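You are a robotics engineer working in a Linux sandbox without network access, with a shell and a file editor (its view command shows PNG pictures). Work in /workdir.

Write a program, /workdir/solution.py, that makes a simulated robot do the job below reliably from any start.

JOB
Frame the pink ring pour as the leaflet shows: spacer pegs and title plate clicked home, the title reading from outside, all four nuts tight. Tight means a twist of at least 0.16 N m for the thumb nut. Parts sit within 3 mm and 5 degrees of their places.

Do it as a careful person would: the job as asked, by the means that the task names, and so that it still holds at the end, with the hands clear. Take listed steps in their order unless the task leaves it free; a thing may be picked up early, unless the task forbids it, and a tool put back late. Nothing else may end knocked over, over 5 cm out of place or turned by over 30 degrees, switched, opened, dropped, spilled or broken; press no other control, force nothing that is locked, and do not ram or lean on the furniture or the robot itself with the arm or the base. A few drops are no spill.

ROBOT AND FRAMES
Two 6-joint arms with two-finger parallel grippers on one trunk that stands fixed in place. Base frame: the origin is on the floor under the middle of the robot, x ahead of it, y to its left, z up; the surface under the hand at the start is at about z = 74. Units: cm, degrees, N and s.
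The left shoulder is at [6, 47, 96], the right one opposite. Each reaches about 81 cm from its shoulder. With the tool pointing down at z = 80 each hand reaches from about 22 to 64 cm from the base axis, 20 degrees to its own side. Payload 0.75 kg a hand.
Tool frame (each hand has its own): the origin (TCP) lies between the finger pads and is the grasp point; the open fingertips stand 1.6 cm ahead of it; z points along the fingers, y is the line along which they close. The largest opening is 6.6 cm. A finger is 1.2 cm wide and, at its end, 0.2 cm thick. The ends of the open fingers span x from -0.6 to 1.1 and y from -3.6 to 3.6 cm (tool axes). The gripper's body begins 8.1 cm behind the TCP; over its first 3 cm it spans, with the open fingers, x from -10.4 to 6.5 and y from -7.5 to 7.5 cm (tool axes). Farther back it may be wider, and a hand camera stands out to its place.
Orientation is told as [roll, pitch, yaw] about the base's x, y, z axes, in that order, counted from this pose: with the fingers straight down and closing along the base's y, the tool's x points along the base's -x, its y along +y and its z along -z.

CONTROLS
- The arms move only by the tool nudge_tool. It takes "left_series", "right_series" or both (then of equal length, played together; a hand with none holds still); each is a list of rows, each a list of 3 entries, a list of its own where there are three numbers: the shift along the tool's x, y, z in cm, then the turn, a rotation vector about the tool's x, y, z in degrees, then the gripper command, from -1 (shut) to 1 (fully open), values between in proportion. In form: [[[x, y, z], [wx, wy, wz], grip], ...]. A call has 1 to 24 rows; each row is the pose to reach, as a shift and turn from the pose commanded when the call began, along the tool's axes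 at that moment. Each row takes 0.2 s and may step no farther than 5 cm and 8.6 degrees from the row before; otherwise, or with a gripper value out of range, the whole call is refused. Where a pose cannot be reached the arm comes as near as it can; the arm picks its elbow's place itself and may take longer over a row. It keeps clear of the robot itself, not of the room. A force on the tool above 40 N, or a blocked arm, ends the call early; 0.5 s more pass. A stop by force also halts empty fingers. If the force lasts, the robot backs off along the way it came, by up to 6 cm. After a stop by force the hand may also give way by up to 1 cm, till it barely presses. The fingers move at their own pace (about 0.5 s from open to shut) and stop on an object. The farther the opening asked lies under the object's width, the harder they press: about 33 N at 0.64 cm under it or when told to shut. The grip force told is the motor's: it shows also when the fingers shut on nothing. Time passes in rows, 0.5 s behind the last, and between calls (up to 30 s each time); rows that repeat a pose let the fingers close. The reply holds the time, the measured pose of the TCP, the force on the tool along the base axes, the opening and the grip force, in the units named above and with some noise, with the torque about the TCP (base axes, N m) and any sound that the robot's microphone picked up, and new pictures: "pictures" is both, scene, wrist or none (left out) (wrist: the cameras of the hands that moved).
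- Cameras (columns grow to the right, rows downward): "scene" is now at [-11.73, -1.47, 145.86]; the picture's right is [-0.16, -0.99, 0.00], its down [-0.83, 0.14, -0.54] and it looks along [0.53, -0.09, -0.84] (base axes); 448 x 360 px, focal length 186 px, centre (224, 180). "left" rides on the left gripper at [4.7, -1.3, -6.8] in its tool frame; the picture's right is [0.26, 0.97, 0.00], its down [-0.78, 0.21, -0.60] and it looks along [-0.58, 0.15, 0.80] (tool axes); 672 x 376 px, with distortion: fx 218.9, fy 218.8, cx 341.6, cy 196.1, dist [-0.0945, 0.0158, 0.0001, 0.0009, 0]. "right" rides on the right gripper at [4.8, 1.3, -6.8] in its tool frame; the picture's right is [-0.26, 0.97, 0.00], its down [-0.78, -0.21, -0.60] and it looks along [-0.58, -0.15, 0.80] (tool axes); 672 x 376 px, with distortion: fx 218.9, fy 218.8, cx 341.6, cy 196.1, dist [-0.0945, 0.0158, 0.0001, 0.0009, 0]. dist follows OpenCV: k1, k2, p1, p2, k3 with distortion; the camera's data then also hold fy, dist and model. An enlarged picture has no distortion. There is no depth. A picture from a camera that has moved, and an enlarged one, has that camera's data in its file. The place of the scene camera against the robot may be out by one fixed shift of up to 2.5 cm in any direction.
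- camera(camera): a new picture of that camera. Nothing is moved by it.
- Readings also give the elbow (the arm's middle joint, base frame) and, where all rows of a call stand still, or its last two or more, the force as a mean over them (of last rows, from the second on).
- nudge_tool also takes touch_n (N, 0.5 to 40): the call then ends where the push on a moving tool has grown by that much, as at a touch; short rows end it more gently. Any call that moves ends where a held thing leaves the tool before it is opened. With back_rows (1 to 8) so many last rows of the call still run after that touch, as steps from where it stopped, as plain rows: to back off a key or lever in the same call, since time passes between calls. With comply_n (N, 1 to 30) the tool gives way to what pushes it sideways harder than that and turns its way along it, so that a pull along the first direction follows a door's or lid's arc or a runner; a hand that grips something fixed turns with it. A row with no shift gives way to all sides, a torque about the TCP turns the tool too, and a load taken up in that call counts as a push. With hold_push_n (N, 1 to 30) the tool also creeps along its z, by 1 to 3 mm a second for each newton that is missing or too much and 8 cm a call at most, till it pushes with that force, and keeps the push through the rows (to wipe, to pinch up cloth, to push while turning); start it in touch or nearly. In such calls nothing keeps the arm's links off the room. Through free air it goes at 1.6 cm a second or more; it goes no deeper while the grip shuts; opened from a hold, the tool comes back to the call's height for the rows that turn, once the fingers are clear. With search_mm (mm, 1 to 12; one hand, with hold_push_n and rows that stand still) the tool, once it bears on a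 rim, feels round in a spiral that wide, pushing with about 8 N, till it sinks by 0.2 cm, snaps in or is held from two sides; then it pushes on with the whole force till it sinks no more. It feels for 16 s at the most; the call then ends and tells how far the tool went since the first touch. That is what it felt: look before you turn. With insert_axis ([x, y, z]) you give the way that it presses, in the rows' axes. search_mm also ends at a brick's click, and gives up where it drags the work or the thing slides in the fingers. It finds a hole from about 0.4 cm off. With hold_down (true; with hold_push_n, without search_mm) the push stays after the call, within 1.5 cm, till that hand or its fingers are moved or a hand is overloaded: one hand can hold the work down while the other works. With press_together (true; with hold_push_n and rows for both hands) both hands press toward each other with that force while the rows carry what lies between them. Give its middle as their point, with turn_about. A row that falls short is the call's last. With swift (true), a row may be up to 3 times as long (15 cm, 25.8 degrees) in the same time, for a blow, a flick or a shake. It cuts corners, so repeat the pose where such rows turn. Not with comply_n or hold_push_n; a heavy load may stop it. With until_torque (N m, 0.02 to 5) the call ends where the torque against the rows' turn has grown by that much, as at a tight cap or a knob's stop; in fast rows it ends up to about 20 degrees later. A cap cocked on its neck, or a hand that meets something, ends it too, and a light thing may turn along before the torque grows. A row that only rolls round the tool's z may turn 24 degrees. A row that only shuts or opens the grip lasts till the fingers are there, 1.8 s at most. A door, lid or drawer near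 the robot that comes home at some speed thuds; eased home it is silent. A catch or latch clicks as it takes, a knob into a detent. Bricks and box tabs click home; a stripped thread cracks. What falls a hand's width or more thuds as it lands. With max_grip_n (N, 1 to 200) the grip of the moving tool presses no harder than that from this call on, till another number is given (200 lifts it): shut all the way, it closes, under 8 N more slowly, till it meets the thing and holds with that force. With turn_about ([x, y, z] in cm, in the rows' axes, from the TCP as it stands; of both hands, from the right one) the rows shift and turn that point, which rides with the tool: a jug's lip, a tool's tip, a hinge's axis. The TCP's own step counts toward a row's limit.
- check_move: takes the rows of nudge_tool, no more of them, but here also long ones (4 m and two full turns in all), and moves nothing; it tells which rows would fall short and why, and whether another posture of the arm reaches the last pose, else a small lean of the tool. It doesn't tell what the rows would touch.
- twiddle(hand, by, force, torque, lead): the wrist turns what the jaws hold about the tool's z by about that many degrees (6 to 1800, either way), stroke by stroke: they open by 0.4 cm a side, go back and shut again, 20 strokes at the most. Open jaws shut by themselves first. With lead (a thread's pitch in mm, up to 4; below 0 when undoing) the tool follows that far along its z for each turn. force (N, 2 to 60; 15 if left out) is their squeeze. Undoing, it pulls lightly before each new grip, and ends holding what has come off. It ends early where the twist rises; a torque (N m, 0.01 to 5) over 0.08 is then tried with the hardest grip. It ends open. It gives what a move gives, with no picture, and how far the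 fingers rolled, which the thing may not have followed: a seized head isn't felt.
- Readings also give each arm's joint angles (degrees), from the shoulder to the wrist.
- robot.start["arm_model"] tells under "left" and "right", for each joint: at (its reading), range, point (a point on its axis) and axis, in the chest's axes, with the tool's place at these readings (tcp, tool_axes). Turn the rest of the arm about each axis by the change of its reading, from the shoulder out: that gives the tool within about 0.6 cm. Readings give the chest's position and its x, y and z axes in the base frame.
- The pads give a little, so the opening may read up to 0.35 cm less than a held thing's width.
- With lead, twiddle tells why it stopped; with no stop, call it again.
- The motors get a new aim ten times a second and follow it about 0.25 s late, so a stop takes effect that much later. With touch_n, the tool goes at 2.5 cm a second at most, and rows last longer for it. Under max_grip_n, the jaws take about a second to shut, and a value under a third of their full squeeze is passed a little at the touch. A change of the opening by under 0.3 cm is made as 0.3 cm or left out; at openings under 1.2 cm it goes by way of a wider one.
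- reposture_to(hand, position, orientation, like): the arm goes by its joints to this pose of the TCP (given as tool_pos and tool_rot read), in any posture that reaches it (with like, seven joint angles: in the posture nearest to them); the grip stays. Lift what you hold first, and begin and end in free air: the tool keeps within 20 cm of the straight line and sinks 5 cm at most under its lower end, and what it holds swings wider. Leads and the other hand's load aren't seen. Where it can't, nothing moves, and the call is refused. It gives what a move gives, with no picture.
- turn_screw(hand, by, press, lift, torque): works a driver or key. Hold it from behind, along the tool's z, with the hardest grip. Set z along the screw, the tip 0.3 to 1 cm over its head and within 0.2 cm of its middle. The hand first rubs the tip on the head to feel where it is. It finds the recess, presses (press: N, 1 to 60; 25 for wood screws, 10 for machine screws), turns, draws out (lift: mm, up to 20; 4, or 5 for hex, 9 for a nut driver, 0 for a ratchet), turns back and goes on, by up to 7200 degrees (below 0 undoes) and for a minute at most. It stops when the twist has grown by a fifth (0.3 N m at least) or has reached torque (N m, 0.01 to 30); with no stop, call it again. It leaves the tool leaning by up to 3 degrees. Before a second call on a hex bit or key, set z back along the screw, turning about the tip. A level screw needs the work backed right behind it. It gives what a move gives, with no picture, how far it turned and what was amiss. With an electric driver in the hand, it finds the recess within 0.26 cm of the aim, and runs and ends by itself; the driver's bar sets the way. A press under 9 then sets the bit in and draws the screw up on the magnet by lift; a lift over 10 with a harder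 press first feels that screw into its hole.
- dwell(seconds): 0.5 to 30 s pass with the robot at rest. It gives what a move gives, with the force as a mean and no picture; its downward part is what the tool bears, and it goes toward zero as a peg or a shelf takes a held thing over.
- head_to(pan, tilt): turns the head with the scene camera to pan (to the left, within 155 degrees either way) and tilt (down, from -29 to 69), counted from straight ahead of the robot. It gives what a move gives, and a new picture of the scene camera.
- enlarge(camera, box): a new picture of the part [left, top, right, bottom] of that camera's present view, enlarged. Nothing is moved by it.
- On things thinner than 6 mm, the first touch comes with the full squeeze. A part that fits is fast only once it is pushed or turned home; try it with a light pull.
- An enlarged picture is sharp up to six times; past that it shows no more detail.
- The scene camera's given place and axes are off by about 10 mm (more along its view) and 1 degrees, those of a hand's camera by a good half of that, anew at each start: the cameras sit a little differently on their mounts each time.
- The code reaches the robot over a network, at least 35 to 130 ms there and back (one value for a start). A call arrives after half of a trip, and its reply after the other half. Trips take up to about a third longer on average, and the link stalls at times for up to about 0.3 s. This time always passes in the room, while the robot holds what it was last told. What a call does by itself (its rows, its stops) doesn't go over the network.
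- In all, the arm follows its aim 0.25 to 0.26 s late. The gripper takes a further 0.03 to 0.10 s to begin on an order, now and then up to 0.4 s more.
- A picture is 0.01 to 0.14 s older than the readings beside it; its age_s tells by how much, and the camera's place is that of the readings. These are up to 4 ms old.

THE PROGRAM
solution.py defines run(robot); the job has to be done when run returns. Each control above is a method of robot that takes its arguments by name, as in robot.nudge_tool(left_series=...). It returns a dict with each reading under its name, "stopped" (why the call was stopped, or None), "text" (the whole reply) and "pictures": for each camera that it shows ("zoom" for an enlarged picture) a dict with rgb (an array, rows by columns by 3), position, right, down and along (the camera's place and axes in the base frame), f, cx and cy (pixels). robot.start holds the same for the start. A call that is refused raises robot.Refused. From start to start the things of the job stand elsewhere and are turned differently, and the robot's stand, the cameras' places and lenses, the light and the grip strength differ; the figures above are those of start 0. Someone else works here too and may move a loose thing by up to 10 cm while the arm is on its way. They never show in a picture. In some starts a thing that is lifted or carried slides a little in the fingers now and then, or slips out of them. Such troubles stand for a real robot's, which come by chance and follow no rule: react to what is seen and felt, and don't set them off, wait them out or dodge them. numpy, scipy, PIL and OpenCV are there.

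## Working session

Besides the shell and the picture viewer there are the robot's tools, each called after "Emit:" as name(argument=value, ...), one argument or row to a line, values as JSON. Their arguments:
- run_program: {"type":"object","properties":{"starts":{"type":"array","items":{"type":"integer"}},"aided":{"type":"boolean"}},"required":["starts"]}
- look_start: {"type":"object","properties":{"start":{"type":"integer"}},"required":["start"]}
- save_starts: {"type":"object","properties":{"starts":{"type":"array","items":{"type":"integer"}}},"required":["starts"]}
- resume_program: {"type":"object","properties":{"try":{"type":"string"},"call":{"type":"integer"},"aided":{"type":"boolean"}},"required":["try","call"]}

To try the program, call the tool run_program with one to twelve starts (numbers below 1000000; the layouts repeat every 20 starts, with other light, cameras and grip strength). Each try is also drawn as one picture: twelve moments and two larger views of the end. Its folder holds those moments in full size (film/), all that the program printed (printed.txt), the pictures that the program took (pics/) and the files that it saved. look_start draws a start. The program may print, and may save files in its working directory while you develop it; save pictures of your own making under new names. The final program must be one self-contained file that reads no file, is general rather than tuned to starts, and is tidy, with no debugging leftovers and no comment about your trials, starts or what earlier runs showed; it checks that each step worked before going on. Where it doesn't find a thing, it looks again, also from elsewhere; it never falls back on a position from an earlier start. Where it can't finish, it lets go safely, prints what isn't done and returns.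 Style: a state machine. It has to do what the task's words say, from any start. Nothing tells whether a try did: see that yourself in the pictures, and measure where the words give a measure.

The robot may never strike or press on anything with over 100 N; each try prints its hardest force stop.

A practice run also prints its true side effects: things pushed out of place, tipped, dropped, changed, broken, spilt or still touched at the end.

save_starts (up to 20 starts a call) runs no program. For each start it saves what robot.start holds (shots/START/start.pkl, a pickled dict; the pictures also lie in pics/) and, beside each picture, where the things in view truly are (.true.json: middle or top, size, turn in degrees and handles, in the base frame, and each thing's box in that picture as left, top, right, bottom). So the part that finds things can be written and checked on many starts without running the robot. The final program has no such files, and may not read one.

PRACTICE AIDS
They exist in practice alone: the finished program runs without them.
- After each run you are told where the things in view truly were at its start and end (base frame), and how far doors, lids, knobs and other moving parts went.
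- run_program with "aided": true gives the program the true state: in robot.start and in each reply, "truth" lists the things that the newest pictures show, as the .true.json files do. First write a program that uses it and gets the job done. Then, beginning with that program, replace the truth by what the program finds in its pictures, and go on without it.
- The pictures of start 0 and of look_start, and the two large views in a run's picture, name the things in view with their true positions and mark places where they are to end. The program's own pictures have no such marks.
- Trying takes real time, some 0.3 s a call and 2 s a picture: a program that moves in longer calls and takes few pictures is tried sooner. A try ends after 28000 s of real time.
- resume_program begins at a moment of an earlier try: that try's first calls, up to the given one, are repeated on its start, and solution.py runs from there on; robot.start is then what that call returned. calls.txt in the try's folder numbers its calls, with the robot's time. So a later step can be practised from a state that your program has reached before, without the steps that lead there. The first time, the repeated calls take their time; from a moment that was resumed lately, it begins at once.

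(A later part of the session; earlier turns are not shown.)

View /workdir/ends060b.png

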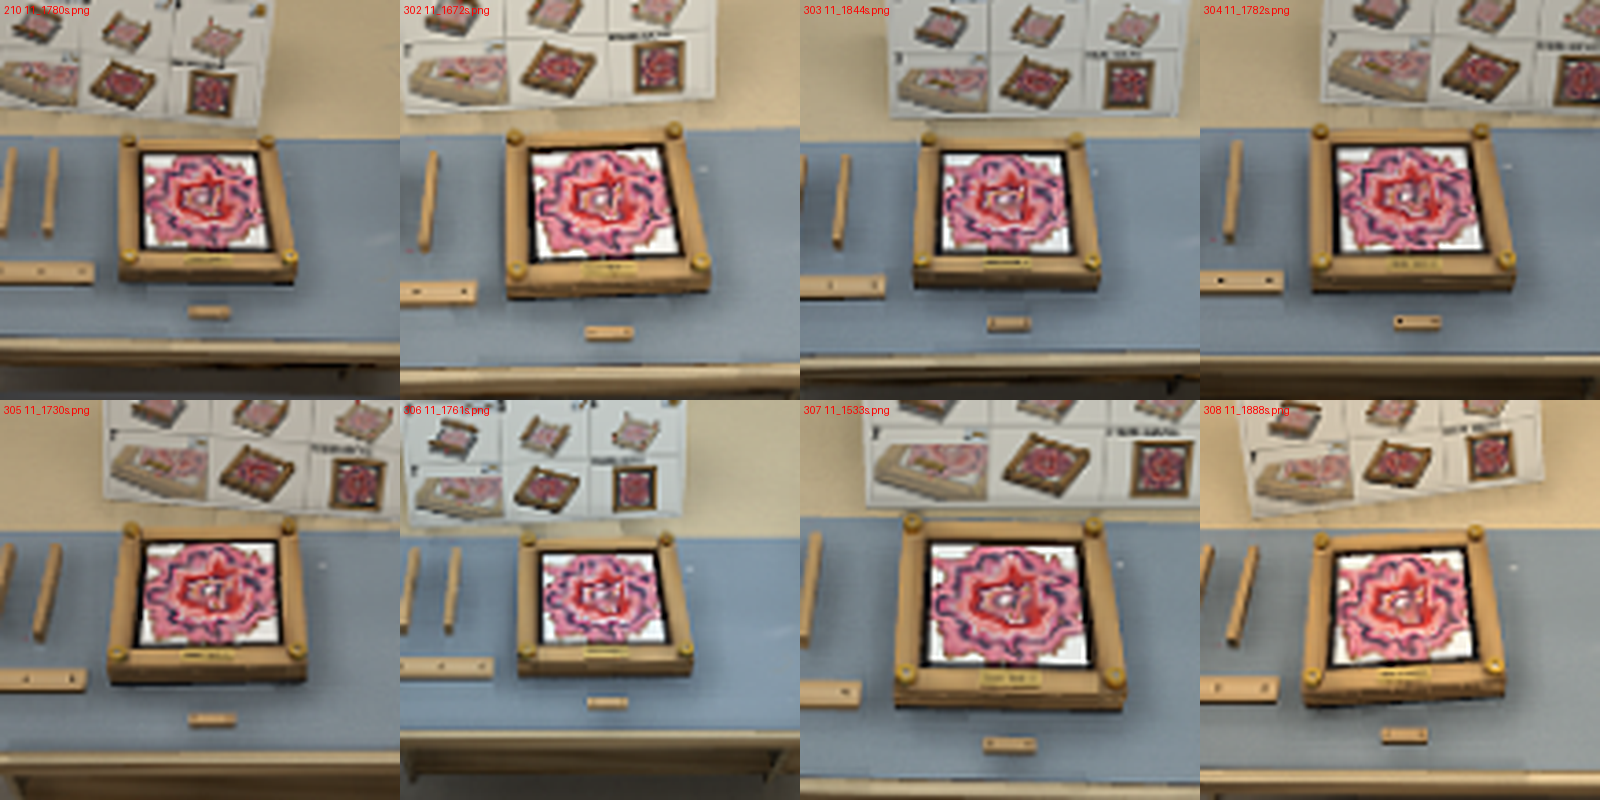

